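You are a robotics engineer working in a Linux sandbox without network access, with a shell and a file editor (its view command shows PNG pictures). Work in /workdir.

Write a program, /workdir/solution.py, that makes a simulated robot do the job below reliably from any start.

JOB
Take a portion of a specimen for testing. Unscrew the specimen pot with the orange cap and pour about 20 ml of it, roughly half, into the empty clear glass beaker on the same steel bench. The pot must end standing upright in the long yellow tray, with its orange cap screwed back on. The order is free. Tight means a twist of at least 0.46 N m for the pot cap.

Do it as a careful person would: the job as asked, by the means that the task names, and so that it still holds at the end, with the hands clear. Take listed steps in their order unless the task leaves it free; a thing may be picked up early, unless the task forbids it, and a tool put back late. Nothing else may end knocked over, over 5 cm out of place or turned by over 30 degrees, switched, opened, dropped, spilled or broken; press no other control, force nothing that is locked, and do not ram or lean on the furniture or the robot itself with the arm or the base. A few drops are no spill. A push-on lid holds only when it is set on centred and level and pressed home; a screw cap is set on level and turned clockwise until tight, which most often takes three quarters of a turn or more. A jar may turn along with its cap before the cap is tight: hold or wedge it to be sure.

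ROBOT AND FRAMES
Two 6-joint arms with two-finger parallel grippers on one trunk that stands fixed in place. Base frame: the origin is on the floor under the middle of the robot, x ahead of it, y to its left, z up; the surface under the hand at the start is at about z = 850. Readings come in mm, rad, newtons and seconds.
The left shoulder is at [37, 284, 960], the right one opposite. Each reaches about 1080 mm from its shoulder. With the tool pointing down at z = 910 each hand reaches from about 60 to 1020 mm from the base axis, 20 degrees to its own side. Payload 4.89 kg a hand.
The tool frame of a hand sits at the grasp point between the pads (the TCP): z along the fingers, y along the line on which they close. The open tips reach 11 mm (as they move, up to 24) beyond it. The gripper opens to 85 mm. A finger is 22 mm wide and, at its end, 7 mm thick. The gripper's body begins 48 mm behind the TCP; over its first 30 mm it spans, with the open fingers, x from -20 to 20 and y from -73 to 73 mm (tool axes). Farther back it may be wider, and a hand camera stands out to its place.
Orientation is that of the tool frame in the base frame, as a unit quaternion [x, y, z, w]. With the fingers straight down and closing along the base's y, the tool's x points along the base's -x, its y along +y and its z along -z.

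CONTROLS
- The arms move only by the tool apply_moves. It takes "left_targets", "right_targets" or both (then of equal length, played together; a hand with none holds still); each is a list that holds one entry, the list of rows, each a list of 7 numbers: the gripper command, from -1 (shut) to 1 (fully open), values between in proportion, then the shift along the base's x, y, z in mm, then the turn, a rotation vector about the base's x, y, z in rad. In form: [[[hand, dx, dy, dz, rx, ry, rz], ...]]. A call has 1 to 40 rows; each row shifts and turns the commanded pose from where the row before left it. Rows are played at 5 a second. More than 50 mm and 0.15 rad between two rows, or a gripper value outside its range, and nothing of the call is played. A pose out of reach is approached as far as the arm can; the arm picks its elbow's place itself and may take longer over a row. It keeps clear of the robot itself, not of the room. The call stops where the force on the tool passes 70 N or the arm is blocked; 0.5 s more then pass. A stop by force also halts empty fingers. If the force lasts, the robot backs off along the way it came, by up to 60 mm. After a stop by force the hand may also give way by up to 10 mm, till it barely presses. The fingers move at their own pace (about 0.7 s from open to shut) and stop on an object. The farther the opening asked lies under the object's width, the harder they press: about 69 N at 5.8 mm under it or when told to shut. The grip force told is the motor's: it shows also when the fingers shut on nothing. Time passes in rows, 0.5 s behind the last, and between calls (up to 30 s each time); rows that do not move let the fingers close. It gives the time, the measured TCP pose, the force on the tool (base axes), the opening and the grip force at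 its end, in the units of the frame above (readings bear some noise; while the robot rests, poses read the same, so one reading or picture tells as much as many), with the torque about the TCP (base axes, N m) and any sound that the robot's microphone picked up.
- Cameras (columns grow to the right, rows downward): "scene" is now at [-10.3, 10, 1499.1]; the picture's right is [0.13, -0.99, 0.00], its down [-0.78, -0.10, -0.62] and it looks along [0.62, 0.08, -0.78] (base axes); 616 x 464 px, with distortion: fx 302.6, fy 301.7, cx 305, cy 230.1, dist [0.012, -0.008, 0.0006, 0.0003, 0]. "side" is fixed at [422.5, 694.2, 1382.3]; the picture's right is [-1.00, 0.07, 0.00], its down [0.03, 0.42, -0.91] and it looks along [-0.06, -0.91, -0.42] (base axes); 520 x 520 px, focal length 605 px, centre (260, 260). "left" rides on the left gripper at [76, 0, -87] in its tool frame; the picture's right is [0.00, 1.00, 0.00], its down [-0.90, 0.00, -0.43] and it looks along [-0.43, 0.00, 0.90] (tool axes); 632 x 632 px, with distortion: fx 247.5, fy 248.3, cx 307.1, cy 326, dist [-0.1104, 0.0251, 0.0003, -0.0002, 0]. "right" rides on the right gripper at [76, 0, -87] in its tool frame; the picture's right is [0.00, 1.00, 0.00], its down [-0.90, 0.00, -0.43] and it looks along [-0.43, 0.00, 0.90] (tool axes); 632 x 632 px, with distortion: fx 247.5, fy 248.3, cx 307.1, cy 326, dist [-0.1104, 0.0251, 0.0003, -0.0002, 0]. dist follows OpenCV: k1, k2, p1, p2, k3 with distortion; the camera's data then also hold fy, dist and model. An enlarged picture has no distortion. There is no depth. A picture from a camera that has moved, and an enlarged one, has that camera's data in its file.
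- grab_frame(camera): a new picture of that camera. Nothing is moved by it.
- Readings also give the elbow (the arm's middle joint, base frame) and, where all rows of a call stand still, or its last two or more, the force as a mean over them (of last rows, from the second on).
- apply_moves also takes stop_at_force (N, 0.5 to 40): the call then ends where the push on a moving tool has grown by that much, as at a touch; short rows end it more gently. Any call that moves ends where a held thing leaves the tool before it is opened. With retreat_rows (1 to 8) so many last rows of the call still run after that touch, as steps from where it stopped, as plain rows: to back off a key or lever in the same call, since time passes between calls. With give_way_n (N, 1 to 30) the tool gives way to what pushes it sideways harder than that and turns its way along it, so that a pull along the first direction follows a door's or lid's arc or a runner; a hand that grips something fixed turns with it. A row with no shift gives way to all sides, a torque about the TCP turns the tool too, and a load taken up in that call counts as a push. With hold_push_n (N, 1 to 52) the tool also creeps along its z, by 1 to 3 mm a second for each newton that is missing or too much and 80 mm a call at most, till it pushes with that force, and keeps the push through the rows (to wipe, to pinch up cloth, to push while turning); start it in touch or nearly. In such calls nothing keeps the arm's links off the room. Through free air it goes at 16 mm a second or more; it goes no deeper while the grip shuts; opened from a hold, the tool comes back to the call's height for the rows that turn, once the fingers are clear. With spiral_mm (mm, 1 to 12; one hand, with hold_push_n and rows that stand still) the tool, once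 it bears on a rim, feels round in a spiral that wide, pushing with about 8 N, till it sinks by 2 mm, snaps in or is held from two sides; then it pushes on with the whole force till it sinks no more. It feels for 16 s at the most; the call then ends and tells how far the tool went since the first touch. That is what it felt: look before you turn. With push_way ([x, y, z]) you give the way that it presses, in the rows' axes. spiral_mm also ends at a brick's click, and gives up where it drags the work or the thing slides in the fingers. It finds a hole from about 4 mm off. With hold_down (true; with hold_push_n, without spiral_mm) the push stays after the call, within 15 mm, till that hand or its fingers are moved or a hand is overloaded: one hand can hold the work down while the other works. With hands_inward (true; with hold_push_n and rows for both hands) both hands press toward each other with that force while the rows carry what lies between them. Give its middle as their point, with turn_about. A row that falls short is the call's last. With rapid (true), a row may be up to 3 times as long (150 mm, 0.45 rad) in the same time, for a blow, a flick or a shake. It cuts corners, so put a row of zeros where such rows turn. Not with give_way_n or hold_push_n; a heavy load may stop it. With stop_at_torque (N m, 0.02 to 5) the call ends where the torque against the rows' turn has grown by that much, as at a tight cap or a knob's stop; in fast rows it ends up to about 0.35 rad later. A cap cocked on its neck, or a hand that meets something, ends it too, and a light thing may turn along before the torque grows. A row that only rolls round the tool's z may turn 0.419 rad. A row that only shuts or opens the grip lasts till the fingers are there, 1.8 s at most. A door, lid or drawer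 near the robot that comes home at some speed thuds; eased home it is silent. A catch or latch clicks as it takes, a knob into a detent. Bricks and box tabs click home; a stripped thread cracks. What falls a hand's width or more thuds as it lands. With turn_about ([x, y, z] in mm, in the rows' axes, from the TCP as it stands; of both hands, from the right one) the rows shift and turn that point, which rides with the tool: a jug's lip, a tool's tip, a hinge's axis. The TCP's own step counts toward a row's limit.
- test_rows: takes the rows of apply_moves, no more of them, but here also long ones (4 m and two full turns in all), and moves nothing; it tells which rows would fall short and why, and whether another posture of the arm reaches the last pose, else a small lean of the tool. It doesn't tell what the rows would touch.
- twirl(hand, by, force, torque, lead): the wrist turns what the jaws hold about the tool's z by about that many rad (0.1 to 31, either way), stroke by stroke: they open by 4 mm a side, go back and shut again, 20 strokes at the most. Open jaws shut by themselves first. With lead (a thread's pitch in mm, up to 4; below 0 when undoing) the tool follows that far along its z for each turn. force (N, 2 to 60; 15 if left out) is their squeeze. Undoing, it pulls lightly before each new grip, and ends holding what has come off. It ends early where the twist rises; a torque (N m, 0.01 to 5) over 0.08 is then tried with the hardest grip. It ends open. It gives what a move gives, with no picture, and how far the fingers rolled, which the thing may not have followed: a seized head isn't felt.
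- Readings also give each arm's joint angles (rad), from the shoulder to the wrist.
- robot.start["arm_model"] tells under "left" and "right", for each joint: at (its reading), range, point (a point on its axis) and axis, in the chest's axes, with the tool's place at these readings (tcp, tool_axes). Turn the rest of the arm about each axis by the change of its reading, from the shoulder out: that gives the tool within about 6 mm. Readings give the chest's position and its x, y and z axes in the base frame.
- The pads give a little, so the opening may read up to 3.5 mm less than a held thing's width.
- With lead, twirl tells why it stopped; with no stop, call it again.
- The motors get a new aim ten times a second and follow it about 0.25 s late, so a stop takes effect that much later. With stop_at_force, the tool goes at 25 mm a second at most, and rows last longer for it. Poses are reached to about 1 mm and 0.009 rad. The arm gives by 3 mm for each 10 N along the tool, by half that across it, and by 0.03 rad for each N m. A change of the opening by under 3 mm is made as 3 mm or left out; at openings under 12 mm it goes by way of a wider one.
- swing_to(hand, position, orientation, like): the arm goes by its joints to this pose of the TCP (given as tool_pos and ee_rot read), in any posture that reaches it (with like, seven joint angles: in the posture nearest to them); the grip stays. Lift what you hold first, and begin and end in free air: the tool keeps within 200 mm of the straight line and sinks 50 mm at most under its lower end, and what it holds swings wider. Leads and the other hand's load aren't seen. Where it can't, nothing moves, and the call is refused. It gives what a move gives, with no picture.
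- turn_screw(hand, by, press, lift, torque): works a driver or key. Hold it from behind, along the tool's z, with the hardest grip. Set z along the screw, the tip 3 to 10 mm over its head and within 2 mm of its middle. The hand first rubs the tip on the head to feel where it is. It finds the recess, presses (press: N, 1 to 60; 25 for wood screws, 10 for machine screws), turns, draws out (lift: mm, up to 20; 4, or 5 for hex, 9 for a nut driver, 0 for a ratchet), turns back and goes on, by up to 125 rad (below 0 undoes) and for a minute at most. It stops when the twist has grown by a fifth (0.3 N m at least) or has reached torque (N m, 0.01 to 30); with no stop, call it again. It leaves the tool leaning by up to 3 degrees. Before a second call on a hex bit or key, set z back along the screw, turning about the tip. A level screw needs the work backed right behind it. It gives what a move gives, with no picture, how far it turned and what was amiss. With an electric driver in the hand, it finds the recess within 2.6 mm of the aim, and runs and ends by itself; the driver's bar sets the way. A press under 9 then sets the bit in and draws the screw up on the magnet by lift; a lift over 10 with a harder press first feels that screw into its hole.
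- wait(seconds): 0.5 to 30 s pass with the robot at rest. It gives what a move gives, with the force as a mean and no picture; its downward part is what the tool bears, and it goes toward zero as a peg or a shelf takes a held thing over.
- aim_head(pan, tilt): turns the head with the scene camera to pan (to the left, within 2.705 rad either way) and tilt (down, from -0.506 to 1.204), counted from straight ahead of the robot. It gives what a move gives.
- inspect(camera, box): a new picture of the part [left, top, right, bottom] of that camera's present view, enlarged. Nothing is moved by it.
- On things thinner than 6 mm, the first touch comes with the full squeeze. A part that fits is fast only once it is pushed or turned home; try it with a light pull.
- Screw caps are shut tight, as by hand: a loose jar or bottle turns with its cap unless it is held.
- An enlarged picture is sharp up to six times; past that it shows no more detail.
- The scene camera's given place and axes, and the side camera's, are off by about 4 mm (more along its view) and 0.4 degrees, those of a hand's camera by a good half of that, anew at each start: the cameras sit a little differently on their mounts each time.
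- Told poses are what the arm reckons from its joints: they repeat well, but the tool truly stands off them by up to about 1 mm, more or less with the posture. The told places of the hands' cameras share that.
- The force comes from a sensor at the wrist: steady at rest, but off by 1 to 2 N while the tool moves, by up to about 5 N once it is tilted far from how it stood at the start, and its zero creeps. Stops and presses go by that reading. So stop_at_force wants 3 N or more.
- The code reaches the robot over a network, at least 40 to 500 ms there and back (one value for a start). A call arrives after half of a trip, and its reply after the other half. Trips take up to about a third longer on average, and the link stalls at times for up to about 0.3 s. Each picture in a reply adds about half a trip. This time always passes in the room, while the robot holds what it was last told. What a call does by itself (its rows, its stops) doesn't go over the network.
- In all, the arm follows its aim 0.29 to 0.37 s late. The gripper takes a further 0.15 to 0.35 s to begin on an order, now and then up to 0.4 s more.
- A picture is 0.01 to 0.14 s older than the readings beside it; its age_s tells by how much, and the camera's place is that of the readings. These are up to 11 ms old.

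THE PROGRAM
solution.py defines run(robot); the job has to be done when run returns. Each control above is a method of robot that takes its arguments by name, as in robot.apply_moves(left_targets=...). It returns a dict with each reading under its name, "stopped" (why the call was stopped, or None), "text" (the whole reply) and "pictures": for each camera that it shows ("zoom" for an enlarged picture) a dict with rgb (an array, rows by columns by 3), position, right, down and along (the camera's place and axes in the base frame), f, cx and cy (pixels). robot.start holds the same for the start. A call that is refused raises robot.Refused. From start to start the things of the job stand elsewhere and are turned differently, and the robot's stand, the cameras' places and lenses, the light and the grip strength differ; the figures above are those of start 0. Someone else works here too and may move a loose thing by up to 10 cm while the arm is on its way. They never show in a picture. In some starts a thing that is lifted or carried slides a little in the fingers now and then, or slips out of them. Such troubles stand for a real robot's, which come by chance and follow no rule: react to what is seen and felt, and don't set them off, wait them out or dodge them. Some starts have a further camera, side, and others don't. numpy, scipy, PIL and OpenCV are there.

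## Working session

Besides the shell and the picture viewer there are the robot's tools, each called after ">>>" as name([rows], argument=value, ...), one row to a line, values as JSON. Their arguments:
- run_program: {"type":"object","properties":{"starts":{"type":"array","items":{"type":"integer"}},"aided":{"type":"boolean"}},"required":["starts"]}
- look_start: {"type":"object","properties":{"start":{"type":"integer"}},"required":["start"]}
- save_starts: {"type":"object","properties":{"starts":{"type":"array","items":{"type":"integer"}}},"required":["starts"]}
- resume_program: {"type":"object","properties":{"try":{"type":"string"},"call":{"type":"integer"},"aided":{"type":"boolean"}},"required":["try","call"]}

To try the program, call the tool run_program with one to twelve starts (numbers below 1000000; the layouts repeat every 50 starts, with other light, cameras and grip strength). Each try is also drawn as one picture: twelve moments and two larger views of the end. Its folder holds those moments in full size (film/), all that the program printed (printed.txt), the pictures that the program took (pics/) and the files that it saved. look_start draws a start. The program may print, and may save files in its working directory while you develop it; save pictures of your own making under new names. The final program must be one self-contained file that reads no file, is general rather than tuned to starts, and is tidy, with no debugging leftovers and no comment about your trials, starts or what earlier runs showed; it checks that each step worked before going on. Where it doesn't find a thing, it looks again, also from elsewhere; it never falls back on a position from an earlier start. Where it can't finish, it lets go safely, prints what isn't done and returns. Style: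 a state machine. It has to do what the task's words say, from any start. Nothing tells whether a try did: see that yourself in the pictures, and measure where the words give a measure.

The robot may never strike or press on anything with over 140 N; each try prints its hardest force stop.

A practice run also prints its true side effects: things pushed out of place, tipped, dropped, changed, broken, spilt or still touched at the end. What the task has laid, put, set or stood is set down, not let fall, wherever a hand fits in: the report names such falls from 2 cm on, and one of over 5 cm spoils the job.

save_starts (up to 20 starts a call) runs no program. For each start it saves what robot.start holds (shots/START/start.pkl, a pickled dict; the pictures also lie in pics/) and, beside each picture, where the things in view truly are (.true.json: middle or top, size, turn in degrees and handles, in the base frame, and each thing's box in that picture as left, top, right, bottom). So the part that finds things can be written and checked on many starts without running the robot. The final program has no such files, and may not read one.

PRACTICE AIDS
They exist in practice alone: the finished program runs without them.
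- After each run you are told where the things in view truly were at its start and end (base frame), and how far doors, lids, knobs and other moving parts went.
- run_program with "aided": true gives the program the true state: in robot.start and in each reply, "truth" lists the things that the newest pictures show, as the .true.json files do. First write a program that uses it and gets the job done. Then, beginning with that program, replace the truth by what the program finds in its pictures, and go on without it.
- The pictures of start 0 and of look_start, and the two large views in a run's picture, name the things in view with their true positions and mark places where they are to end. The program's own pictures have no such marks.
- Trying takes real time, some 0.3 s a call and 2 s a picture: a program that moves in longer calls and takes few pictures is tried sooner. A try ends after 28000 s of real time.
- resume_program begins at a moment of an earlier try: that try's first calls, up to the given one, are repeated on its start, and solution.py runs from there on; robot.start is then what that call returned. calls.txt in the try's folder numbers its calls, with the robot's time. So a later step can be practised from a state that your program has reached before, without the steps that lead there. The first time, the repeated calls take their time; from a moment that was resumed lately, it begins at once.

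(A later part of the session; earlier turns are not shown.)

View /workdir/runs/022_start43/film.png

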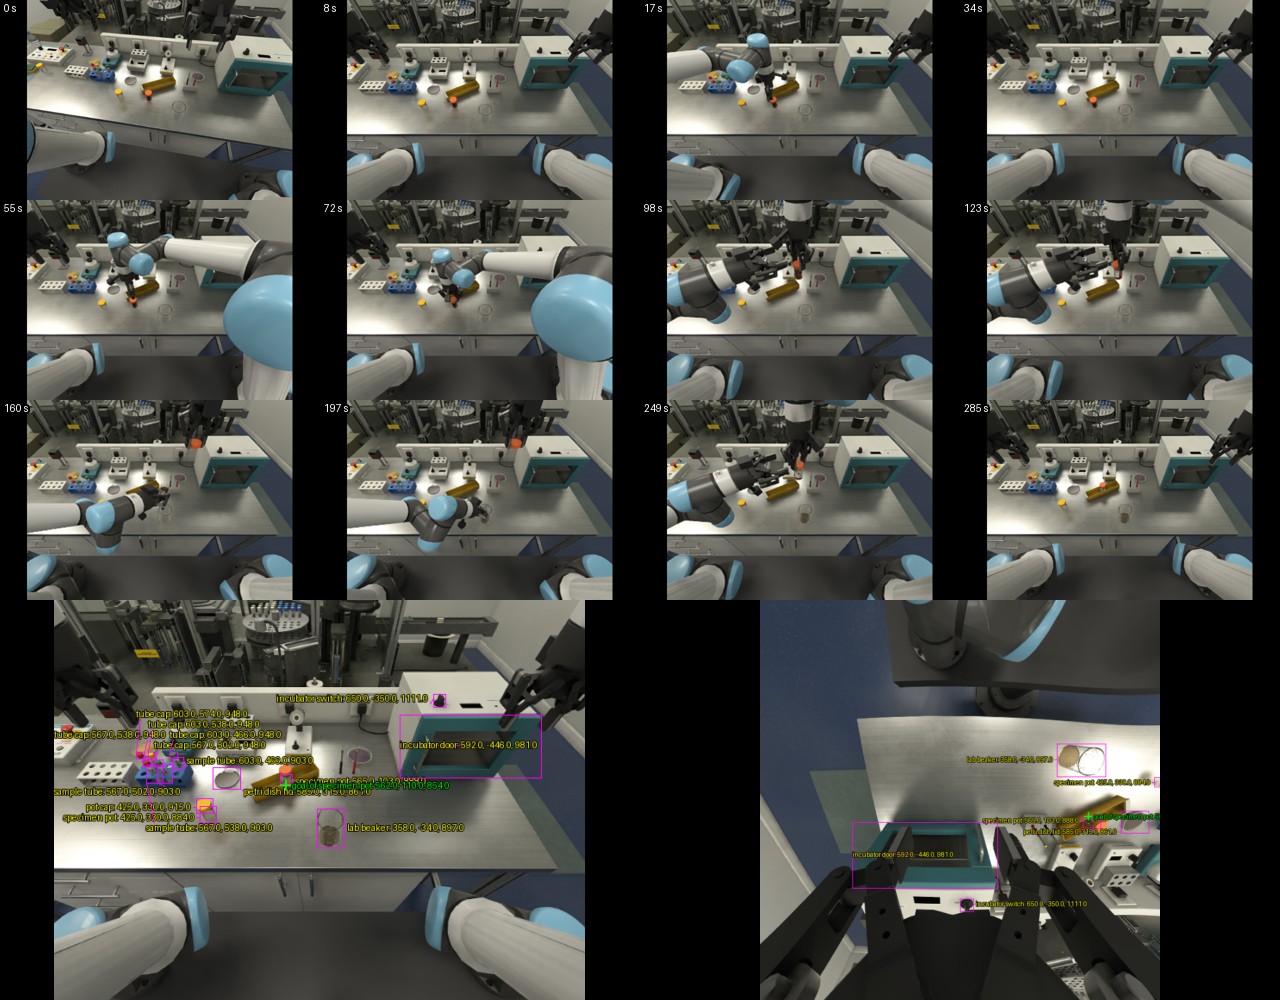

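```bash
cd /workdir && cmp solution.py runs/022_start43/solution.py && echo identical && cat solution.py | sed -n 1,420p
```

```text
identical
"""Pours about 20 ml from the orange-capped pot into the beaker and stands the closed pot in the tray.

One hand, the capper, works from above: it carries the pot by its cap and turns the cap. The other,
the holder, comes from the side: it reads the liquid's level, holds the pot against the cap's twist
and pours. The amount is set by the tilt, at which the pot overflows down to what is to stay in it.
Lengths are in mm and angles in rad, in the base frame unless another is named.
"""
from collections import Counter

import cv2
import numpy as np
from scipy.optimize import least_squares, minimize
from scipy.spatial.transform import Rotation

PORTION = 20.0  # ml
TIGHT = 0.7  # N m; well over what counts as tight

# Sizes of the things. Heights on the pot count from its foot.
BENCH_Z = 850.0
POT_HEIGHT, POT_RADIUS, POT_FLOOR = 68.0, 17.6, 3.4
CAP_MIDDLE, CAP_RADIUS, CAP_HALF_HEIGHT = 64.5, 20.9, 6.5
THREAD_PITCH, THREAD_RISE = 3.0, 2.6
PRINT_LOW, PRINT_HIGH = 19.5, 47.5  # the label's printed part, clear of its edges
BEAKER_RIM_Z, BEAKER_RADIUS = BENCH_Z + 95.0, 35.5
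TRAY_LENGTH, TRAY_WIDTH, TRAY_HEIGHT, TRAY_FLOOR = 228.0, 56.0, 42.0, 4.0

UP = np.array([0.0, 0.0, 1.0])


# ---------------------------------------------------------------- geometry

def heading(yaw):
    """Level unit vectors for one or many yaw angles."""
    return np.stack([np.cos(yaw), np.sin(yaw), np.zeros_like(yaw)], -1)


def bearing(vector):
    return np.arctan2(vector[1], vector[0])


def level_distance(a, b):
    return np.linalg.norm(np.subtract(a, b)[:2])


def turn(vector):
    return Rotation.from_rotvec(vector).as_matrix()


def wrap(angle, period=2 * np.pi):
    return (angle + period / 2) % period - period / 2


class Pose:
    """A position and three axes, the columns of a rotation matrix."""

    def __init__(self, position, axes):
        self.position, self.axes = np.asarray(position, float), np.asarray(axes, float)

    def __mul__(self, other):
        return Pose(self.point(other.position), self.axes @ other.axes)

    def inverse(self):
        return Pose(-self.position @ self.axes, self.axes.T)

    def point(self, local):
        return self.position + np.asarray(local) @ self.axes.T

    def shifted(self, shift):
        return Pose(self.position + shift, self.axes)

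    def turn_to(self, other):
        return Rotation.from_matrix(other.axes @ self.axes.T).as_rotvec()

    @property
    def yaw(self):
        return bearing(self.axes[:, 0])


def standing(position, yaw=0.0, tilt=0.0):
    """The pose of an upright thing, or of one that is tipped toward its yaw."""
    return Pose(position, turn(yaw * UP) @ turn([0, tilt, 0]))


# ---------------------------------------------------------------- pictures

def camera_pose(picture):
    return Pose(picture["position"], np.transpose([picture["right"], picture["down"], picture["along"]]))


def photograph(robot, camera, point=None, reach=0.0):
    """A camera's picture: all of it, or enlarged to what lies within reach of a point."""
    picture = robot.grab_frame(camera=camera)["pictures"][camera]
    if point is None:
        return picture
    whole = View(picture)
    size = np.array(whole.rgb.shape[1::-1])
    half = np.clip(reach * whole.scale(point), 55, size.min() / 2)
    middle = np.clip(whole.project(point), half, size - half)
    box = [int(edge) for edge in (*(middle - half), *(middle + half))]
    return robot.inspect(camera=camera, box=box)["pictures"]["zoom"]


class View:
    """A picture with its camera's geometry."""

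    def __init__(self, picture, pose=None):
        self.picture, self.pose = picture, pose or camera_pose(picture)
        self.origin, self.axes = self.pose.position, self.pose.axes
        self.rgb = np.asarray(picture["rgb"], np.float32)
        self.focal = np.array([picture["f"], picture.get("fy") or picture["f"]], float)
        self.centre = np.array([picture["cx"], picture["cy"]], float)
        dist = picture.get("dist")
        self.dist = np.zeros(5) if dist is None else np.asarray(dist, float)

    def in_frame(self, frame):
        return View(self.picture, frame.inverse() * self.pose)

    def project(self, points):
        local = (np.asarray(points, float) - self.origin) @ self.axes
        flat = np.clip(local[..., :2] / np.maximum(local[..., 2:], 1e-3), -9, 9)
        x, y = flat[..., 0], flat[..., 1]
        k1, k2, p1, p2, k3 = self.dist
        r2 = x * x + y * y
        gain = 1 + r2 * (k1 + r2 * (k2 + r2 * k3))
        bent = np.stack([x * gain + 2 * p1 * x * y + p2 * (r2 + 2 * x * x),
                         y * gain + 2 * p2 * x * y + p1 * (r2 + 2 * y * y)], -1)
        return np.where(r2[..., None] < 4, bent, flat) * self.focal + self.centre

    def on_plane(self, pixels, height):
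        """Where the rays through the pixels meet a level plane."""
        flat = ((np.asarray(pixels, float) - self.centre) / self.focal).reshape(-1, 1, 2)
        flat = cv2.undistortPoints(flat, np.eye(3), self.dist).reshape(-1, 2)
        rays = np.c_[flat, np.ones(len(flat))] @ self.axes.T
        return self.origin + rays * (height - self.origin[2]) / np.minimum(rays[:, 2:], -1e-3)

    def sample(self, image, points, outside=None):
        """The image's values at a two-dimensional array of points in space."""
        return sample(image, self.project(points), outside)

    def scale(self, point):
        """Pixels per millimetre at a point."""
        return self.focal[0] / max((point - self.origin) @ self.axes[:, 2], 1.0)


def sample(image, pixels, outside=None):
    border = dict(borderMode=cv2.BORDER_REPLICATE) if outside is None else dict(borderValue=(outside,) * 3)
    return cv2.remap(image, pixels.astype(np.float32), None, cv2.INTER_LINEAR, **border)


def blur(image, sigma):
    return cv2.GaussianBlur(image, (0, 0), sigma)


def colour_mask(view, hues, saturation, value):
    hue, sat, val = cv2.split(cv2.cvtColor(blur(view.rgb, 0.7) / 255, cv2.COLOR_RGB2HSV))
    return ((hue > hues[0]) & (hue < hues[1]) & (sat > saturation) & (val > value)).astype(np.uint8)


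# ---------------------------------------------------------------- seeing the cap

CAP_RINGS = np.concatenate([radius * heading(np.radians(np.arange(0, 360, 2.0))) + height * UP for height, radius in
                            ((-CAP_HALF_HEIGHT, CAP_RADIUS), (5.0, CAP_RADIUS), (CAP_HALF_HEIGHT, 19.8))])


def find_cap(view, height):
    """Roughly the middle of the orange cap, known to be at that height; or None."""
    count, _, stats, middles = cv2.connectedComponentsWithStats(colour_mask(view, (9, 29), 0.45, 0.5))
    best, best_misfit = None, np.log(2.0)
    for blob in range(1, count):
        middle = view.on_plane(middles[blob], height)[0]
        area = stats[blob, cv2.CC_STAT_AREA]
        if area > 30 and level_distance(middle, 0) < 1000:
            outline = cv2.convexHull(view.project(middle + CAP_RINGS).astype(np.float32))
            misfit = abs(np.log(area / (cv2.contourArea(outline) + 1)))
            if misfit < best_misfit:
                best, best_misfit = middle, misfit
    return best


def outline_weights(pixels, count):
    """Points spread evenly round the pixels' convex hull, as blends of them, with outward normals."""
    corners = cv2.convexHull(pixels.astype(np.float32), returnPoints=False)[:, 0]
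    sides = pixels[np.roll(corners, -1)] - pixels[corners]
    lengths = np.linalg.norm(sides, axis=1) + 1e-9
    ends = np.cumsum(lengths)
    places = (np.arange(count) + 0.5) * ends[-1] / count
    side = np.searchsorted(ends, places)
    weights = np.zeros((count, len(pixels)))
    weights[np.arange(count), corners[side]] = (ends[side] - places) / lengths[side]
    weights[np.arange(count), np.roll(corners, -1)[side]] = 1 - weights.sum(1)
    normals = (sides / lengths[:, None])[side] @ [[0, -1], [1, 0]]
    return weights, normals * np.sign(np.sum(normals * (weights @ pixels - pixels.mean(0)), 1))[:, None]


def fit_cap(view, guess, may_lean=False):
    """Fits the cap's outline, from a guess. Gives its pose, or None if it isn't there."""
    redness = blur(view.rgb[..., 0] - view.rgb[..., 1], 1.2)
    scale = view.scale(guess.position)

    def pose(x):
        return Pose(guess.position + x[:3], guess.axes @ turn(np.r_[x[3:], 0] * may_lean / 30))

    def misfit(x):
        gaps = np.sum((weights @ view.project(pose(x).point(CAP_RINGS)) - edges) * normals, 1) / scale
        return np.r_[gaps[clear], 0.01 * x]

    change = np.zeros(5)
    for reach in (7.0, 4.0, 2.0, 1.0, 1.0):
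        pixels = view.project(pose(change).point(CAP_RINGS))
        weights, normals = outline_weights(pixels, 160)
        offsets = np.linspace(-reach, reach, 81) * scale
        profile = sample(redness, (weights @ pixels)[:, None] + offsets[:, None] * normals[:, None])
        fall = (profile[:, :-6] - profile[:, 6:]) * (profile[:, :-6] > 0.5 * np.median(profile[:, 0]))
        edges = weights @ pixels + offsets[3 + np.argmax(fall, 1), None] * normals
        clear = fall.max(1) > 0.3 * np.median(fall.max(1))
        change = least_squares(misfit, change, loss="cauchy", f_scale=reach / 8, max_nfev=15).x
    agreeing = np.sum(np.abs(misfit(change)[:-5]) < 0.4) / len(normals)
    colour = np.median(view.sample(redness, pose(change).point(0.7 * CAP_RINGS)[None]))
    return pose(change) if agreeing > 0.55 and colour > 45 else None


def locate_cap(view, guess, may_lean=False):
    """The pose of the cap, anywhere in a view from above; or None. A lean of under 2 degrees is left out."""
    cap = fit_cap(view, guess, may_lean)
    if cap is None:
        rough = find_cap(view, guess.position[2])
        cap = None if rough is None else fit_cap(view, Pose(rough, guess.axes), may_lean)
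    if cap is not None and may_lean and np.linalg.norm(guess.turn_to(cap)) < np.radians(2):
        cap = fit_cap(view, Pose(cap.position, guess.axes)) or cap
    return cap


# ---------------------------------------------------------------- seeing the pot in the holder

class LabelTracker:
    """Follows the pot in the fingers by the print on its label. Works in the tool's frame."""

    def __init__(self, view, pot):
        """The pot's frame has its origin in the foot, z up its length and x away from the label."""
        self.middle = pot * standing(UP * POT_HEIGHT / 2)
        self.state = np.zeros(5)  # shift along x, y, z, then lean about y and spin about z in degrees
        self.prints = {step: self._unroll(self._grey(view, step), view, self.state, step) for step in (0.6, 0.25)}

    def _pose(self, state):
        return self.middle * standing(state[:3], tilt=np.radians(state[3])) * standing(-UP * POT_HEIGHT / 2)

    def _grey(self, view, step):
        return blur(np.log(view.rgb.mean(2) + 15), 0.8 * step * view.scale(self.middle.position))

    def _unroll(self, grey, view, state, step, margin=0):
        along = np.arange(-margin, int(26 / step) + margin) * step - 13
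        heights = np.arange(-margin, int((PRINT_HIGH - PRINT_LOW) / step) + margin) * step + PRINT_LOW
        around = -POT_RADIUS * heading(along / POT_RADIUS + np.radians(state[4]))
        texture = view.sample(grey, self._pose(state).point(around + heights[:, None, None] * UP))
        return texture - blur(texture, 2.5 / step)

    def _search(self, view, step=0.6, margin=12):
        grey = self._grey(view, step)
        guesses = []
        for shift in np.arange(-8, 8.1, 4):
            for lean in np.arange(-10, 10.1, 5):
                state = self.state + [shift, 0, 0, lean, 0]
                wide = self._unroll(grey, view, state, step, margin)
                _, score, _, at = cv2.minMaxLoc(cv2.matchTemplate(wide, self.prints[step], cv2.TM_CCOEFF_NORMED))
                across, up = (np.array(at) - margin) * step
                guesses.append((score, state + [0, 0, up, 0, np.degrees(across / POT_RADIUS)]))
        return max(guesses, key=lambda guess: guess[0])[1]

    def _refine(self, view, state, step):
        grey = self._grey(view, step)
        wanted = self.prints[step] / np.linalg.norm(self.prints[step])

        def misfit(x):
            seen = self._unroll(grey, view, x, step)
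            return (seen / (np.linalg.norm(seen) + 1e-6) - wanted).ravel()

        for _ in range(8):
            slopes = np.stack([(misfit(state + d) - misfit(state - d)) / 0.2 for d in np.eye(5) * 0.1], 1)
            state = state - np.clip(np.linalg.lstsq(slopes, misfit(state), rcond=None)[0], -2, 2)
        return state, 1 - np.sum(misfit(state) ** 2) / 2

    def locate(self, view):
        """The pot's pose, or None if its print isn't recognised."""
        state = self._search(view)
        for step in self.prints:
            state, likeness = self._refine(view, state, step)
        if likeness < 0.65:
            return None
        self.state = state
        return self._pose(state)


# ---------------------------------------------------------------- seeing and reckoning the liquid

def near_wall(view, image, foot, radius, spread, heights):
    """The side of an upright cylinder that faces the camera, unrolled, and its columns' bearings."""
    bearings = bearing(view.origin - foot) + np.radians(np.arange(-spread, spread + 1, 2.0))
    return view.sample(image, foot + radius * heading(bearings) + heights[:, None, None] * UP), bearings


def steepest_fall(columns, heights, span):
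    """Where the columns with the clearest fall (over 2 * span samples) have it, and its size."""
    falls = cv2.blur(columns[:-2 * span] - columns[2 * span:], (3, span))
    clearest = np.argsort(falls.max(0))[-12:]
    return np.median(heights[span + np.argmax(falls[:, clearest], 0)]), np.median(falls.max(0)[clearest])


def label_bearing(looks, foot):
    """The label's bearing in the pot's own frame, from (view, the pot's yaw) of opposite sides; or None."""
    blues, bearings = [], []
    for view, yaw in looks:
        wall, seen = near_wall(view, view.rgb[..., 2], foot, POT_RADIUS, 58, np.arange(16, 23, 0.25))
        blues.append(np.log(np.percentile(wall, 80, axis=0) + 10))
        bearings.append(seen - yaw)
    blues, bearings = np.concatenate(blues), np.concatenate(bearings)
    dark, light = np.percentile(blues, [15, 88])
    if light - dark < 0.4:
        return None
    paper = np.where(blues > (dark + light) / 2, 1, -1)
    candidates = np.radians(np.arange(0, 360, 2.0))
    scores = np.where(np.abs(wrap(bearings - candidates[:, None])) < np.radians(70), 1, -1) @ paper
    return bearing(heading(candidates[scores == scores.max()]).sum(0))


def liquid_level(view, foot, label):
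    """The liquid's height in the upright, capped pot whose label has that bearing; or None."""
    edge = CAP_MIDDLE - CAP_HALF_HEIGHT
    heights = np.arange(edge - 6, edge + 6, 0.1)
    wall, _ = near_wall(view, view.rgb[..., 1] - view.rgb[..., 0], foot, CAP_RADIUS, 64, heights)
    seen_edge, contrast = steepest_fall(wall, heights, 5)
    if contrast < 25:
        return None
    foot = foot + (seen_edge - edge) * UP
    heights = np.arange(8, edge - 0.5, 0.1)
    wall, bearings = near_wall(view, np.log(view.rgb + 10), foot, POT_RADIUS - 1, 50, heights)
    red, _, blue = cv2.split(wall[:, np.sort(np.argsort(np.cos(bearings - label))[:18])])
    level, contrast = steepest_fall(0.5 * red - 1.5 * blue, heights, 7)
    if contrast < 0.3 or np.median((red - blue)[heights < level]) < np.min(np.median(red - blue, 1)) + 0.05:
        return None
    eye, distance = view.origin[2] - foot[2], level_distance(view.origin, foot)
    if level < eye:  # Seen from above, the liquid's outline is its far edge.
        level = eye + (level - eye) * (distance + POT_RADIUS - 3) / (distance - POT_RADIUS + 3)
    return float(level)


POT_SLICES = np.arange(POT_FLOOR + 0.05, POT_HEIGHT, 0.1)
POT_BORE = np.where(POT_SLICES < 58, 15.85 + 0.021 * (POT_SLICES - POT_FLOOR), 16.4)
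POT_VOLUMES = np.cumsum(np.pi * POT_BORE ** 2) * 1e-4  # ml up to each slice
LIP_HEAD = 1.2  # The flow ends with the liquid this far above the lip.


def tilt_for(volume):
    """The tilt at which the open pot keeps just that many millilitres."""
    tilts = np.radians(np.arange(88, 20, -0.25))[:, None]
    shore = POT_BORE[-1] - ((POT_HEIGHT - POT_SLICES) * np.cos(tilts) + LIP_HEAD) / np.sin(tilts)
    chord = np.clip(shore / POT_BORE, -1, 1)
    kept = np.sum(POT_BORE ** 2 * (np.arccos(chord) - chord * np.sqrt(1 - chord ** 2)), 1) * 1e-4
    return float(np.interp(volume, kept, tilts[:, 0]))


# ---------------------------------------------------------------- seeing the beaker and the tray

def match_beaker(view, around, spread):
    """The best match for the beaker's dark rim within spread (x, y) of a place: its middle and a score."""
    wide = max(spread) > 60
    step = 1.0 if wide else 0.5
    margin = int((BEAKER_RADIUS + 14) / step)
    xs, ys = (a + step * np.arange(-margin - int(b / step), margin + int(b / step)) for a, b in zip(around, spread))
    plane = np.stack(np.broadcast_arrays(xs, ys[:, None], BEAKER_RIM_Z), -1)
    scale = view.focal[0] / np.linalg.norm(plane.mean((0, 1)) - view.origin)
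    shades = view.sample(blur(np.log(view.rgb + 10), max(0.5, 0.5 * scale)), plane, outside=0.0)
    grey = shades.mean(2)

    def shifted(image, offset):
        dx, dy = np.round(offset[:2] / step).astype(int) + margin
        return image[dy:dy + len(ys) - 2 * margin, dx:dx + len(xs) - 2 * margin]

    spokes = heading(np.linspace(0, 2 * np.pi, 60, endpoint=False))
    score = filling = 0.0
    for spoke in spokes:
        rim, beside = (np.minimum(shifted(grey, (BEAKER_RADIUS - gap) * spoke),
                                  shifted(grey, (BEAKER_RADIUS + gap) * spoke)) for gap in (0.6, 4))
        score = score + np.clip((beside - rim - 0.02) / 0.12, 0, 1) / len(spokes)
        inside, outside = (shifted(shades, (BEAKER_RADIUS + gap) * spoke) for gap in (-10, 12))
        filling = filling + np.clip(inside - outside, -0.4, 0.4) / len(spokes)
    if wide:  # The bench shows through the beaker, while a round dish differs from what lies around it.
        score = score - 1.5 * np.maximum(np.abs(filling).max(2) - 0.08, 0)
    _, best, _, (ix, iy) = cv2.minMaxLoc(blur(score, 0.6 / step))
    return plane[iy + margin, ix + margin], best


def find_beaker(look):
    """The middle of the beaker's rim, anywhere on the bench; or None."""
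    tiles = [np.array([450.0, y, BEAKER_RIM_Z]) for y in (-300, 0, 300)]
    rim, score = max((match_beaker(look(tile, 280), tile, (240, 170)) for tile in tiles), key=lambda match: match[1])
    return rim if score > 0.45 else None


TRAY_EDGES = np.array([[x * TRAY_LENGTH, y * TRAY_WIDTH, z * TRAY_HEIGHT - TRAY_FLOOR]
                       for x in np.linspace(-0.5, 0.5, 9) for y in (-0.5, 0.5) for z in (0, 1)])


def find_tray(view):
    """Fits a long box to the yellow areas. Gives the pose of its floor, x along it; or None."""
    mask = cv2.morphologyEx(colour_mask(view, (31, 56), 0.42, 0.1), cv2.MORPH_CLOSE, np.ones((3, 3), np.uint8))
    cv2.drawContours(mask, cv2.findContours(mask, cv2.RETR_EXTERNAL, cv2.CHAIN_APPROX_NONE)[0], -1, 1, cv2.FILLED)
    _, labels, stats, _ = cv2.connectedComponentsWithStats(mask)

    def pose(x):
        return standing([x[0], x[1], BENCH_Z + TRAY_FLOOR], x[2] / 100)

    def mismatch(x, blob):
        outline = cv2.convexHull(view.project(pose(x).point(TRAY_EDGES)).astype(np.float32))
        drawn = np.zeros(mask.shape, np.uint8)
        cv2.fillConvexPoly(drawn, np.clip(outline * 16, -1e6, 1e6).astype(np.int32), 255, cv2.LINE_AA, 4)
        area = max(drawn.sum(), 255 * cv2.contourArea(outline))  # What lies outside the picture counts too.
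        return 1 - drawn[mask > 0].sum() / (area + np.sum(255 - drawn[blob]) + 1e-6)

    best, least = None, 0.45
    for label in 1 + np.argsort(-stats[1:, cv2.CC_STAT_AREA])[:4]:
```

```bash
cd /workdir && sed -n 420,1122p solution.py
```

```text
    for label in 1 + np.argsort(-stats[1:, cv2.CC_STAT_AREA])[:4]:
        spots = view.on_plane(np.argwhere(labels == label)[:, ::-1], BENCH_Z + 0.7 * TRAY_HEIGHT)[:, :2]
        if len(spots) > 150 and np.linalg.norm(spots.mean(0)) < 1200:
            start = np.r_[spots.mean(0), 100 * bearing(np.linalg.eigh(np.cov(spots.T))[1][:, 1])]
            fit = minimize(mismatch, start, (labels == label,), "Nelder-Mead",
                           options=dict(initial_simplex=np.r_[[start], start + 10 * np.eye(3)], xatol=0.2, fatol=1e-3))
            if fit.fun < least:
                best, least = pose(fit.x), fit.fun
    return best


# ---------------------------------------------------------------- the arms

CAP_IN_HAND = Pose([0, 0, 10.5], np.diag([-1, 1, -1]))  # fingers down; the camera is behind the cap's yaw
POT_IN_HAND = Pose([29.5, 0, 0], [[0, 0, -1], [0, 1, 0], [1, 0, 0]])  # fingers level; the camera is below
FINGER_CORNER = (11.0, 0.0, 23.0)  # the lowest point of the holder's fingers while it pours, in its tool frame
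OPEN, AROUND_CAP, OFF_CAP, SHUT = 1.0, 0.55, 0.25, -1.0
ROLL_LIMIT = 2.9
ARM_SPAN = 800.0  # from the shoulder to the wrist, with the elbow still a little bent
WRIST_SPAN, HAND_DROP = 100.0, 252.0  # from there out and down to the held cap
LOWEST_CARRY = BENCH_Z + 180.0  # With its cap this high, the pot passes over the beaker.
STILL = np.zeros(6)


class Trouble(Exception):
    """The job can't go on as planned."""


class Slipped(Exception):
    """What a hand held has left its fingers."""


def steps(shift, turning, stride, swing):
    """Equal rows, none over stride and swing, that add up to a shift and a turn."""
    count = int(np.ceil(max(np.linalg.norm(shift) / stride, np.linalg.norm(turning) / swing, 1)))
    return [np.r_[shift, turning] / count] * count


class Arm:
    """A hand with its camera. It is steered by its load: the frame of what it holds or is about to take."""

    def __init__(self, robot, side):
        self.robot, self.side = robot, side
        self.sign = 1 if side == "left" else -1
        self.grip, self.holding, self.load = OPEN, False, CAP_IN_HAND
        self._read(robot.start)
        self.mount = self.told_mount = self.tool.inverse() * camera_pose(robot.start["pictures"][side])
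        model = robot.start["arm_model"][side]
        self.shoulder = np.add(robot.start["chest position"], model["point"][0])
        self.offset = abs(np.subtract(model["tcp"], model["point"][0]) @ model["axis"][1])

    def _read(self, reply):
        side = self.side
        self.tool = Pose(reply[side + "_tool_pos"], Rotation.from_quat(reply[side + "_ee_rot"]).as_matrix())
        self.opening = reply[side + "_opening"]
        self.twist = reply[side + "_torque"][2]
        self.roll = self.sign * reply[side + "_joint angles"][-1]

    @property
    def pose(self):
        """Where the load is."""
        return self.tool * self.load

    def plane_yaw(self, position):
        """The yaw of the plane in which the arm reaches a position. The wrist's roll counts from it."""
        slant = np.arcsin(min(self.offset / level_distance(position, self.shoulder), 1.0))
        return bearing(position - self.shoulder) + self.sign * slant

    def ceiling(self, position):
        """How high the arm can hold the cap over a position, with the fingers down."""
        out = np.sqrt(max(level_distance(position, self.shoulder) ** 2 - self.offset ** 2, 0)) - WRIST_SPAN
        return self.shoulder[2] + np.sqrt(max(ARM_SPAN ** 2 - out ** 2, 0)) - HAND_DROP

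    def look(self, point=None, reach=0.0):
        picture = photograph(self.robot, self.side, point, reach)
        self.tool = camera_pose(picture) * self.told_mount.inverse()
        return View(picture, self.tool * self.mount)

    def play(self, rows, **options):
        """Plays rows of shifts and turns. Tells whether they ran to their end or a wanted touch ended them."""
        for first in range(0, len(rows), 40):
            targets = [[self.grip, *row.tolist()] for row in rows[first:first + 40]]
            reply = self.robot.apply_moves(**{self.side + "_targets": [targets]}, **options)
            self._read(reply)
            if self.holding and self.opening < 25:
                self.holding = False
                raise Slipped
            if reply["stopped"]:
                if options.keys() & {"stop_at_force", "stop_at_torque", "spiral_mm"}:
                    return False
                raise Trouble(reply["stopped"])
        return True

    def rows_between(self, start, goal, stride, swing):
        start, goal = start * self.load.inverse(), goal * self.load.inverse()
        return steps(goal.position - start.position, start.turn_to(goal), stride, swing)

    def move(self, goal, stride=None, **options):
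        """Takes the load straight to a pose, more gently if something is held."""
        pace, swing = (20.0, 0.06) if self.holding else (40.0, 0.14)
        arrived = self.play(self.rows_between(self.pose, goal, stride or pace, swing), **options)
        if arrived and not options and np.linalg.norm(self.pose.position - goal.position) > 15:
            raise Trouble(f"the {self.side} hand can't reach {np.round(goal.position)}")
        return arrived

    def rise(self, height, **options):
        return self.move(self.pose.shifted(height * UP), **options)

    def climb(self, level):
        """Rises to that level, or as near to it as the arm reaches; stays put if it is already higher."""
        position = self.pose.position
        height = min(level, self.ceiling(position)) - position[2]
        if height > 1:
            self.rise(height)

    def hover(self, position, yaw=None):
        """Takes the load there with the fingers down, or as high as it reaches there. No yaw: same roll."""
        level = min(position[2], self.ceiling(position))
        if level < min(position[2], LOWEST_CARRY):
            raise Trouble(f"the {self.side} hand can't reach {np.round(position)}")
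        position = np.r_[position[:2], level]
        plane = self.plane_yaw(position)
        roll = np.clip(self.roll if yaw is None else wrap(yaw - plane), -ROLL_LIMIT, ROLL_LIMIT)
        spin = plane + roll - self.plane_yaw(self.pose.position) - self.roll
        self.play(steps(position - self.pose.position, spin * UP, 25.0 if self.holding else 40.0, 0.14))
        self.move(standing(position, plane + roll))

    def spin(self, angle, lead=0.0, swing=0.148, **options):
        """Turns the load about the upright, anticlockwise, rising by lead for each turn."""
        rows = steps(UP * lead * angle / (2 * np.pi), UP * angle, 10.0, swing)
        return self.play(rows, turn_about=(self.pose.position - self.tool.position).tolist(), **options)

    def grasp(self, radius):
        """Shuts the fingers. Tells whether they hold something of about that radius."""
        self.grip = SHUT
        self.play([STILL])
        self.holding = abs(self.opening - 2 * radius) < 5
        return self.holding

    def release(self, grip, load=CAP_IN_HAND):
        self.grip, self.holding, self.load = grip, False, load
        self.play([STILL])

    def park(self):
        """Goes up and aside with the fingers down, out of the way of the head's camera and the other hand."""
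        self.climb(BENCH_Z + 300)
        self.hover(np.array([380.0, self.sign * 380.0, 1220.0]), 0.0)


# ---------------------------------------------------------------- the job

STATION = np.array([390.0, 0.0, 1140.0])  # the pot's foot while both hands work on it, well above the bench
STANDOFF = 80.0  # how far short of the station the empty holder waits
HEAD_POSES = ((0.0, 0.9), (0.45, 0.85), (-0.45, 0.85), (0.0, 1.15))
LIP = np.array([17.0, 0.0, POT_HEIGHT])  # in the pot's frame
LIP_BEYOND, RIM_CLEARANCE = 6.0, 7.0  # past the beaker's middle; over its rim
MOST_VISITS = 8


class Job:
    """The state machine. Each state is a method that does one step, checks it and returns the next state."""

    def __init__(self, robot):
        self.robot = robot
        self.arms = Arm(robot, "left"), Arm(robot, "right")
        self.holder, self.capper = self.arms
        self.uncalibrated = list(self.arms)
        self.cap = self.home = self.beaker = self.tray = None
        self.label = None  # its bearing in the cap's frame, while the capper carries the pot
        self.tracker = self.rest_twist = None
        self.filling = self.volume = None  # ml in the pot at first, and when last read
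        self.pours, self.screwed = 0, 0.0
        self.wants_pour, self.cap_off, self.tight, self.in_tray = True, False, True, False
        self.ways_out = []

    def run(self):
        state, visits = self.survey, Counter()
        while state is not None:
            visits[state] += 1
            try:
                if visits[state] > MOST_VISITS:
                    raise Trouble(f"the step '{state.__name__}' keeps failing")
                state = state()
            except Slipped:
                state = self.recover
            except (Trouble, self.robot.Refused) as trouble:
                print("Trouble:", trouble)
                state = self.way_out()
        self.report()

    # ------------------------------------------------------------ states

    def survey(self):
        """Finds the things, and gives the pouring to the hand that has room behind the beaker."""
        for arm in self.arms:
            arm.park()
        self.search_cap()
        self.tray = self.search("tray", lambda look: find_tray(look()), self.capper)
        self.beaker = self.search("beaker", find_beaker, self.capper)
        self.holder, self.capper = self.arms if self.beaker[1] < -20 else self.arms[::-1]
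        self.uncalibrated = [self.holder, self.capper]
        return self.calibrate

    def calibrate(self):
        """Finds where a hand's camera truly sits, by looking at the cap with the wrist rolled three ways."""
        arm = self.uncalibrated[0]
        self.sight_cap(arm)
        equations, seen = [], []
        for roll in (2.0, 0.0, -2.0):
            arm.hover(self.cap + 65 * UP, arm.plane_yaw(self.cap) + roll)
            cap = locate_cap(arm.look(self.cap, 50), standing(self.cap))
            if cap is None:
                return self.calibrate
            equations.append(np.c_[np.eye(3)[:, :2], arm.tool.axes])
            seen.append(cap.position - (BENCH_Z + CAP_MIDDLE) * UP)
        equations, seen = np.concatenate(equations), np.concatenate(seen)
        solution = np.linalg.lstsq(equations, seen, rcond=None)[0]
        if np.abs(equations @ solution - seen).max() > 1.5:  # The pot was moved meanwhile.
            return self.calibrate
        arm.mount = arm.mount.shifted(-solution[2:])
        self.uncalibrated.remove(arm)
        if not self.uncalibrated:
            return self.pick
        arm.park()
        return self.calibrate

    def pick(self):
        """Takes the closed pot by its cap, looking again on the way down."""
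        capper = self.capper
        self.sight_cap(capper)
        yaw = self.clear_yaw(self.cap)
        capper.release(AROUND_CAP)
        capper.hover(self.cap + 65 * UP, yaw)
        for height, feel in ((25, {}), (0, dict(stride=10, stop_at_force=8))):
            arrived = capper.move(standing(self.cap + height * UP, capper.pose.yaw), **feel)
            cap = fit_cap(capper.look(self.cap, 40), standing(self.cap))
            if not arrived or cap is None or level_distance(cap.position, self.cap) > 5:
                capper.rise(90)
                return self.pick
            self.cap = cap.position
        capper.move(standing(self.cap, capper.pose.yaw))
        if not capper.grasp(CAP_RADIUS):
            return self.recover
        self.label, self.in_tray = None, False
        if self.home is None:
            self.home = self.cap - CAP_MIDDLE * UP
        capper.rise(30)
        capper.climb(BENCH_Z + 300)
        return self.gauge if self.wants_pour else self.place

    def gauge(self):
        """Holds the closed pot before the holder's camera and reads how much is in it."""
        self.present(self.capper.pose.yaw)
        if self.holder.load is CAP_IN_HAND:
            self.holder.release(OPEN, POT_IN_HAND)
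            self.holder.move(self.aside_pose())
        if self.label is None:
            self.label = self.find_label()
        volume = self.read_volume()
        if self.pours == 0:
            self.filling = self.volume = volume or 2 * PORTION  # The portion is roughly half.
        else:
            self.volume = volume
            self.wants_pour = volume is not None and self.filling - volume < PORTION - 3
        return self.hand_over if self.wants_pour else self.place

    def hand_over(self):
        """The holder takes hold of the pot, with the label toward its camera."""
        holder = self.holder
        self.present(self.label_yaw - self.label)
        holder.move(standing(STATION - STANDOFF * heading(self.side_yaw), self.side_yaw))
        holder.move(standing(STATION, self.side_yaw), stride=20)
        if holder.grasp(POT_RADIUS):
            self.tracker = None
            return self.unscrew
        self.withdraw_holder()
        return self.gauge

    def unscrew(self):
        """One stroke of the wrist. If the cap then lifts off, notes how the pot sits in the holder."""
        holder, capper = self.holder, self.capper
        self.regrip(-ROLL_LIMIT)
        self.tight = False
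        capper.spin(0.4, swing=0.08)
        capper.spin(ROLL_LIMIT - capper.roll, lead=THREAD_PITCH)
        self.see_held_cap()
        holder.look()  # This reads its pose afresh, which the capper has bent a little.
        holder.load = holder.tool.inverse() * standing([*capper.pose.position[:2], STATION[2]], self.side_yaw)
        if not self.pull_cap():
            return self.unscrew
        capper.rise(40)
        capper.hover(capper.pose.position + [0, capper.sign * 120, 20])
        self.tracker = LabelTracker(self.label_view(), holder.load)
        return self.aim if self.wants_pour else self.seat_cap

    def aim(self):
        """Carries the open pot over the beaker and makes sure where that stands."""
        holder = self.holder
        holder.move(self.approach_pose())
        self.see_held_pot()
        if self.see_beaker(30):
            return self.pour
        holder.move(standing(STATION, self.side_yaw))
        self.capper.park()
        holder.move(self.aside_pose())
        self.beaker = self.search("beaker", find_beaker)
        holder.move(standing(STATION, self.side_yaw))
        return self.aim

    def pour(self):
        """Tips the pot briskly about its lip, so that the stream leaves it cleanly, and lets it run down."""
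        holder = self.holder
        ready, full = self.ready_tilt, tilt_for(self.filling - PORTION - 1.5 * self.pours)
        holder.move(self.pouring_pose(ready, 30))
        self.see_held_pot()
        if not self.see_beaker(8):
            holder.move(self.approach_pose())
            return self.aim
< truncated lines 319-363 >
...ll_cap():
            return self.seat_cap
        self.regrip(ROLL_LIMIT)
        return self.tighten

    def take_back(self):
        """Once a light pull shows that the cap is fast, the holder leaves the pot to the capper."""
        if self.pull_cap():
            return self.seat_cap
        self.label = self.label_yaw - self.capper.pose.yaw
        self.withdraw_holder()
        return self.gauge if self.pours and not self.ways_out else self.place

    def place(self):
        """Stands the pot in the middle of the tray."""
        self.retire_holder()
        self.sight_tray()
        if not self.set_down(self.tray.position + CAP_MIDDLE * UP):
            return self.place
        self.in_tray = self.cap_off  # For a pot with no cap to be seen by, the touch has to do.
        return self.finish if self.in_tray else self.verify

    def verify(self):
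        """Looks whether the pot stands upright in the tray."""
        self.sight_tray()
        self.sight_cap(self.capper)
        along, across, height = self.tray.inverse().point(self.cap)
        self.in_tray = abs(along) < TRAY_LENGTH / 2 and abs(across) < TRAY_WIDTH / 3 and abs(height - CAP_MIDDLE) < 8
        return self.finish if self.in_tray else self.pick

    def finish(self):
        """Takes the empty hands clear."""
        if not self.holder.holding:
            self.retire_holder()
        if not self.capper.holding:
            self.capper.park()
        return None

    # ------------------------------------------------------------ states for when things go wrong

    def recover(self):
        """Goes back for what has left the fingers: the cap on the held pot, or the closed pot on the bench."""
        capper = self.capper
        if capper.holding:
            raise Trouble("the open pot has slipped out of the hand")
        capper.release(AROUND_CAP)
        if self.holder.holding:
            capper.hover(STATION + (CAP_MIDDLE + 60) * UP)
            return self.unscrew
        capper.climb(self.cap[2] + 105)
        self.retire_holder()
        return self.pick

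    def way_out(self):
        """The next safe step after a trouble, or None. Each is tried once."""
        holder, capper = self.holder.holding, self.capper.holding
        self.wants_pour = False
        for state, fitting in ((self.seat_cap, holder and capper and self.cap_off),
                               (self.take_back, holder and capper and not self.cap_off),
                               (self.lay_cap_aside, capper and self.cap_off),
                               (self.take_open_pot, holder and not capper),
                               (self.place, capper and not holder),
                               (self.put_back, capper and not holder),
                               (self.finish, True)):
            if fitting and state not in self.ways_out:
                self.ways_out.append(state)
                return state
        return None

    def lay_cap_aside(self):
        """Lays a cap that can't be screwed on next to where the pot stood."""
        if self.holder.holding:
            self.capper.rise(40)
            self.holder.move(self.aside_pose())
        self.set_down(self.home + [-60, 0, CAP_HALF_HEIGHT])
        self.capper.park()
        return self.way_out()

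    def take_open_pot(self):
        """The capper takes the pot over by its neck, to stand it in the tray."""
        capper = self.capper
        capper.release(AROUND_CAP)
        capper.rise(40)
        self.level_holder()
        neck = self.holder.pose.point(CAP_MIDDLE * UP)
        capper.hover(neck + 60 * UP, self.side_yaw)
        capper.rise(-60, stride=10, stop_at_force=8)
        if not capper.grasp((POT_RADIUS + CAP_RADIUS) / 2):
            raise Trouble("the pot can't be taken over")
        self.withdraw_holder()
        return self.place

    def put_back(self):
        """Stands the pot where it stood at first."""
        self.retire_holder()
        self.set_down(self.home + CAP_MIDDLE * UP)
        return self.finish

    def report(self):
        if not self.pours:
            print("Not done: the full portion isn't poured.")
        elif self.volume is None:
            print("Poured, but the amount couldn't be checked.")
        else:
            poured = self.filling - self.volume
            verdict = "Poured" if abs(poured - PORTION) < 4 else "Not the wanted portion: poured"
            print(f"{verdict} {poured:.1f} of {self.filling:.1f} ml.")
        if not self.tight:
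            print("Not done: the cap isn't screwed on tight.")
        if not self.in_tray:
            print("Not done: the pot isn't seen standing in the tray.")

    # ------------------------------------------------------------ looking

    def search(self, name, finder, rover=None):
        """Looks for a thing from one vantage after another. A rover is a hand that is free to look around."""
        def vantages():
            for pan, tilt in HEAD_POSES:
                self.robot.aim_head(pan=pan, tilt=tilt)
                yield lambda *part: View(photograph(self.robot, "scene", *part))
            if "side" in self.robot.start["pictures"]:
                yield lambda *part: View(photograph(self.robot, "side", *part))
            for y in (200, 0, -200) if rover else ():
                rover.hover(np.array([500.0, rover.sign * y, 1250.0]), 0.0)
                yield rover.look

        for look in vantages():
            found = finder(look)
            if found is not None:
                return found
        raise Trouble(f"the {name} isn't to be seen")

    def search_cap(self):
        self.cap = self.search("pot", lambda look: find_cap(look(), BENCH_Z + CAP_MIDDLE), self.capper)

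    def sight_cap(self, arm):
        """Brings an empty hand over the standing pot and measures where its cap is."""
        for _ in range(4):
            arm.climb(self.cap[2] + 105)
            arm.hover(self.cap + 170 * UP, 0.0)
            rough = find_cap(arm.look(), self.cap[2])
            cap = None if rough is None else fit_cap(arm.look(rough, 50), standing(rough))
            if cap is None or abs(cap.position[2] - BENCH_Z - CAP_MIDDLE) > 20:
                arm.park()
                self.search_cap()
                continue
            moved, self.cap = level_distance(cap.position, self.cap), cap.position
            if moved < 30:
                return
        raise Trouble("the pot isn't seen standing")

    def sight_tray(self):
        """Brings the capper over the tray, with that across its picture, and measures where it lies."""
        capper = self.capper
        for _ in range(4):
            plane = capper.plane_yaw(self.tray.position)
            yaw = plane + wrap(self.tray.yaw + np.pi / 2 - plane, np.pi)
            capper.climb(BENCH_Z + 295)
            capper.hover(self.tray.position + 30 * heading(yaw) + 290 * UP, yaw)
            tray = find_tray(capper.look())
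            if tray is None:
                capper.park()
                self.tray = self.search("tray", lambda look: find_tray(look()), capper)
                continue
            moved, self.tray = level_distance(tray.position, self.tray.position), tray
            if moved < 25:
                return
        raise Trouble("the tray isn't seen clearly")

    def see_beaker(self, tolerance):
        """Measures the beaker's place with the holder's camera. Tells whether it is about where it was seen last."""
        rim, score = match_beaker(self.holder.look(self.beaker, 90), self.beaker, (55, 55))
        found = score > 0.3 and level_distance(rim, self.beaker) < tolerance
        if found:
            self.beaker = rim
        return found

    def see_held_cap(self):
        capper = self.capper
        view = capper.look(capper.pose.position, 36)
        cap = locate_cap(view, capper.tool * Pose(capper.load.position, CAP_IN_HAND.axes), may_lean=True)
        if cap is not None:
            capper.load = capper.tool.inverse() * cap

    def label_view(self):
        return self.holder.look(self.holder.tool.position, 40).in_frame(self.holder.tool)

    def see_held_pot(self):
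        for _ in range(3 if self.tracker else 0):
            pot = self.tracker.locate(self.label_view())
            if pot is not None:
                self.holder.load = pot
                return
        if self.wants_pour:
            raise Trouble("the pot's place in the fingers can't be made out")

    def watch_pot(self, yaw):
        """The holder's view of the pot, held at the station with that yaw."""
        self.present(yaw)
        return self.holder.look(STATION + UP * POT_HEIGHT / 2, 52)

    def find_label(self):
        self.holder.move(self.watching_pose())
        for roll in (np.pi / 2, 0.0):
            yaws = self.capper.plane_yaw(STATION) + roll - np.array([0, np.pi])
            label = label_bearing([(self.watch_pot(yaw), self.capper.pose.yaw) for yaw in yaws], STATION)
            if label is not None:
                return label
        raise Trouble("the pot's label isn't to be seen")

    def read_volume(self):
        """Millilitres in the pot, once two looks past the label's edges agree; or None."""
        expected = self.filling - PORTION if self.pours else 2 * PORTION
        levels = []
        for side in (1, -1, 1, -1):
            eye = levels[-1] if levels else np.interp(expected, POT_VOLUMES, POT_SLICES)
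            self.holder.move(self.watching_pose(eye))
            view = self.watch_pot(self.side_yaw + side * np.pi / 2 - self.label)
            level = liquid_level(view, STATION, self.capper.pose.yaw + self.label)
            if level is not None:
                agreeing = [earlier for earlier in levels if abs(earlier - level) < 1.5]
                if agreeing:
                    return np.interp(np.mean([level, *agreeing]), POT_SLICES, POT_VOLUMES)
                levels.append(level)
        return None

    # ------------------------------------------------------------ handling

    @property
    def side_yaw(self):
        """The way that the holder points at the station."""
        return -self.holder.sign * np.radians(58)

    @property
    def label_yaw(self):
        """The label's bearing while the holder has the pot: toward its camera, and a little aside."""
        return self.side_yaw + np.pi - 0.25

    @property
    def ready_tilt(self):
        """A tilt safely short of overflowing."""
        return tilt_for(self.filling) - np.radians(12)

    def clear_yaw(self, place):
        """A yaw for the capper at which its open fingers stay clear of the beaker."""
        return bearing(place - self.beaker) if level_distance(place, self.beaker) < 150 else 0.0

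    def aside_pose(self):
        """The level holder's pose out at its own side, from where it can turn its fingers down."""
        return standing([480, self.holder.sign * 290, 1240], -self.holder.sign * 0.4)

    def watching_pose(self, eye=50.0):
        """The holder's pose short of the station, with its camera that high on the pot."""
        height = min(eye, 50.0) + self.holder.mount.position[0] - POT_IN_HAND.position[0]
        return standing(STATION - STANDOFF * heading(self.side_yaw) + height * UP, self.side_yaw)

    def pouring_pose(self, tilt, rise=0.0):
        """The tilted pot's pose with its lip over the beaker, as low as the pot and the fingers allow."""
        yaw = self.holder.plane_yaw(self.beaker)
        pot = standing(self.beaker + LIP_BEYOND * heading(yaw), yaw, tilt) * standing(-LIP)
        wall = min(POT_HEIGHT * np.cos(tilt), (BEAKER_RADIUS + LIP_BEYOND) / np.tan(tilt))
        fingers = BEAKER_RIM_Z - (pot * self.holder.load.inverse()).point(FINGER_CORNER)[2]
        return pot.shifted((max(wall, fingers) + RIM_CLEARANCE + rise) * UP)

    def approach_pose(self):
        return self.pouring_pose(min(np.radians(25), self.ready_tilt), 110)

    def arc(self, start, end, swing):
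        tilts = np.linspace(start, end, int(abs(end - start) / swing) + 2)
        poses = [self.pouring_pose(tilt) for tilt in tilts]
        return [row for a, b in zip(poses, poses[1:]) for row in self.holder.rows_between(a, b, 40.0, 0.145)]

    def present(self, yaw):
        """The capper holds the pot upright at the station."""
        self.capper.hover(STATION + CAP_MIDDLE * UP, yaw)
        self.see_held_cap()
        self.capper.move(standing(STATION + CAP_MIDDLE * UP, self.capper.pose.yaw))

    def level_holder(self):
        """The holder holds the pot upright at the station, however it has slid in the fingers."""
        station = standing(STATION, self.side_yaw)
        self.holder.climb(STATION[2] - 80)
        for _ in range(4):
            self.holder.move(station)
            self.see_held_pot()
            pot = self.holder.pose
            if np.linalg.norm(pot.position - STATION) < 1.5 and np.linalg.norm(pot.turn_to(station)) < 0.012:
                return

    def regrip(self, roll):
        """Lets go of the cap on the held pot, rolls the wrist and takes the cap again, centred."""
        capper = self.capper
        capper.release(OFF_CAP)
        capper.spin(roll - capper.roll)
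        guess = standing(self.holder.pose.point(CAP_MIDDLE * UP))
        cap = locate_cap(capper.look(guess.position, 40), guess)
        if cap is None or np.linalg.norm(cap.position - guess.position) > 15:
            raise Trouble("the cap isn't seen on the pot")
        capper.move(standing(cap.position, capper.pose.yaw), stride=10)
        if not capper.grasp(CAP_RADIUS):
            raise Slipped

    def pull_cap(self):
        """Pulls lightly on the cap. Tells whether it came off."""
        seat = self.capper.pose
        self.cap_off = self.capper.rise(20, stride=4, stop_at_force=8)
        if self.cap_off:
            self.tight = False
        else:
            self.capper.move(seat)
        return self.cap_off

    def withdraw_holder(self):
        holder = self.holder
        holder.release(OPEN, POT_IN_HAND)
        holder.move(holder.pose.shifted(-STANDOFF * heading(self.side_yaw)), stride=20)

    def retire_holder(self):
        holder = self.holder
        if holder.load is not CAP_IN_HAND:
            holder.move(self.aside_pose())
            holder.load = CAP_IN_HAND
            holder.move(standing([380, holder.sign * 380, 1220]))

    def set_down(self, goal):
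        """Lowers what the capper holds till it touches. Lets go only if that is at the goal's height."""
        capper = self.capper
        capper.hover(goal + 230 * UP, self.clear_yaw(goal))
        self.see_held_cap()
        capper.move(standing(goal + 50 * UP, capper.pose.yaw))
        touched = not capper.rise(-58, stride=5, stop_at_force=4)
        landed = touched and abs(capper.pose.position[2] - goal[2]) < 7
        if landed:
            self.cap = capper.pose.position
            capper.release(AROUND_CAP)
        capper.rise(110, stride=20)
        return landed


def run(robot):
    Job(robot).run()
```

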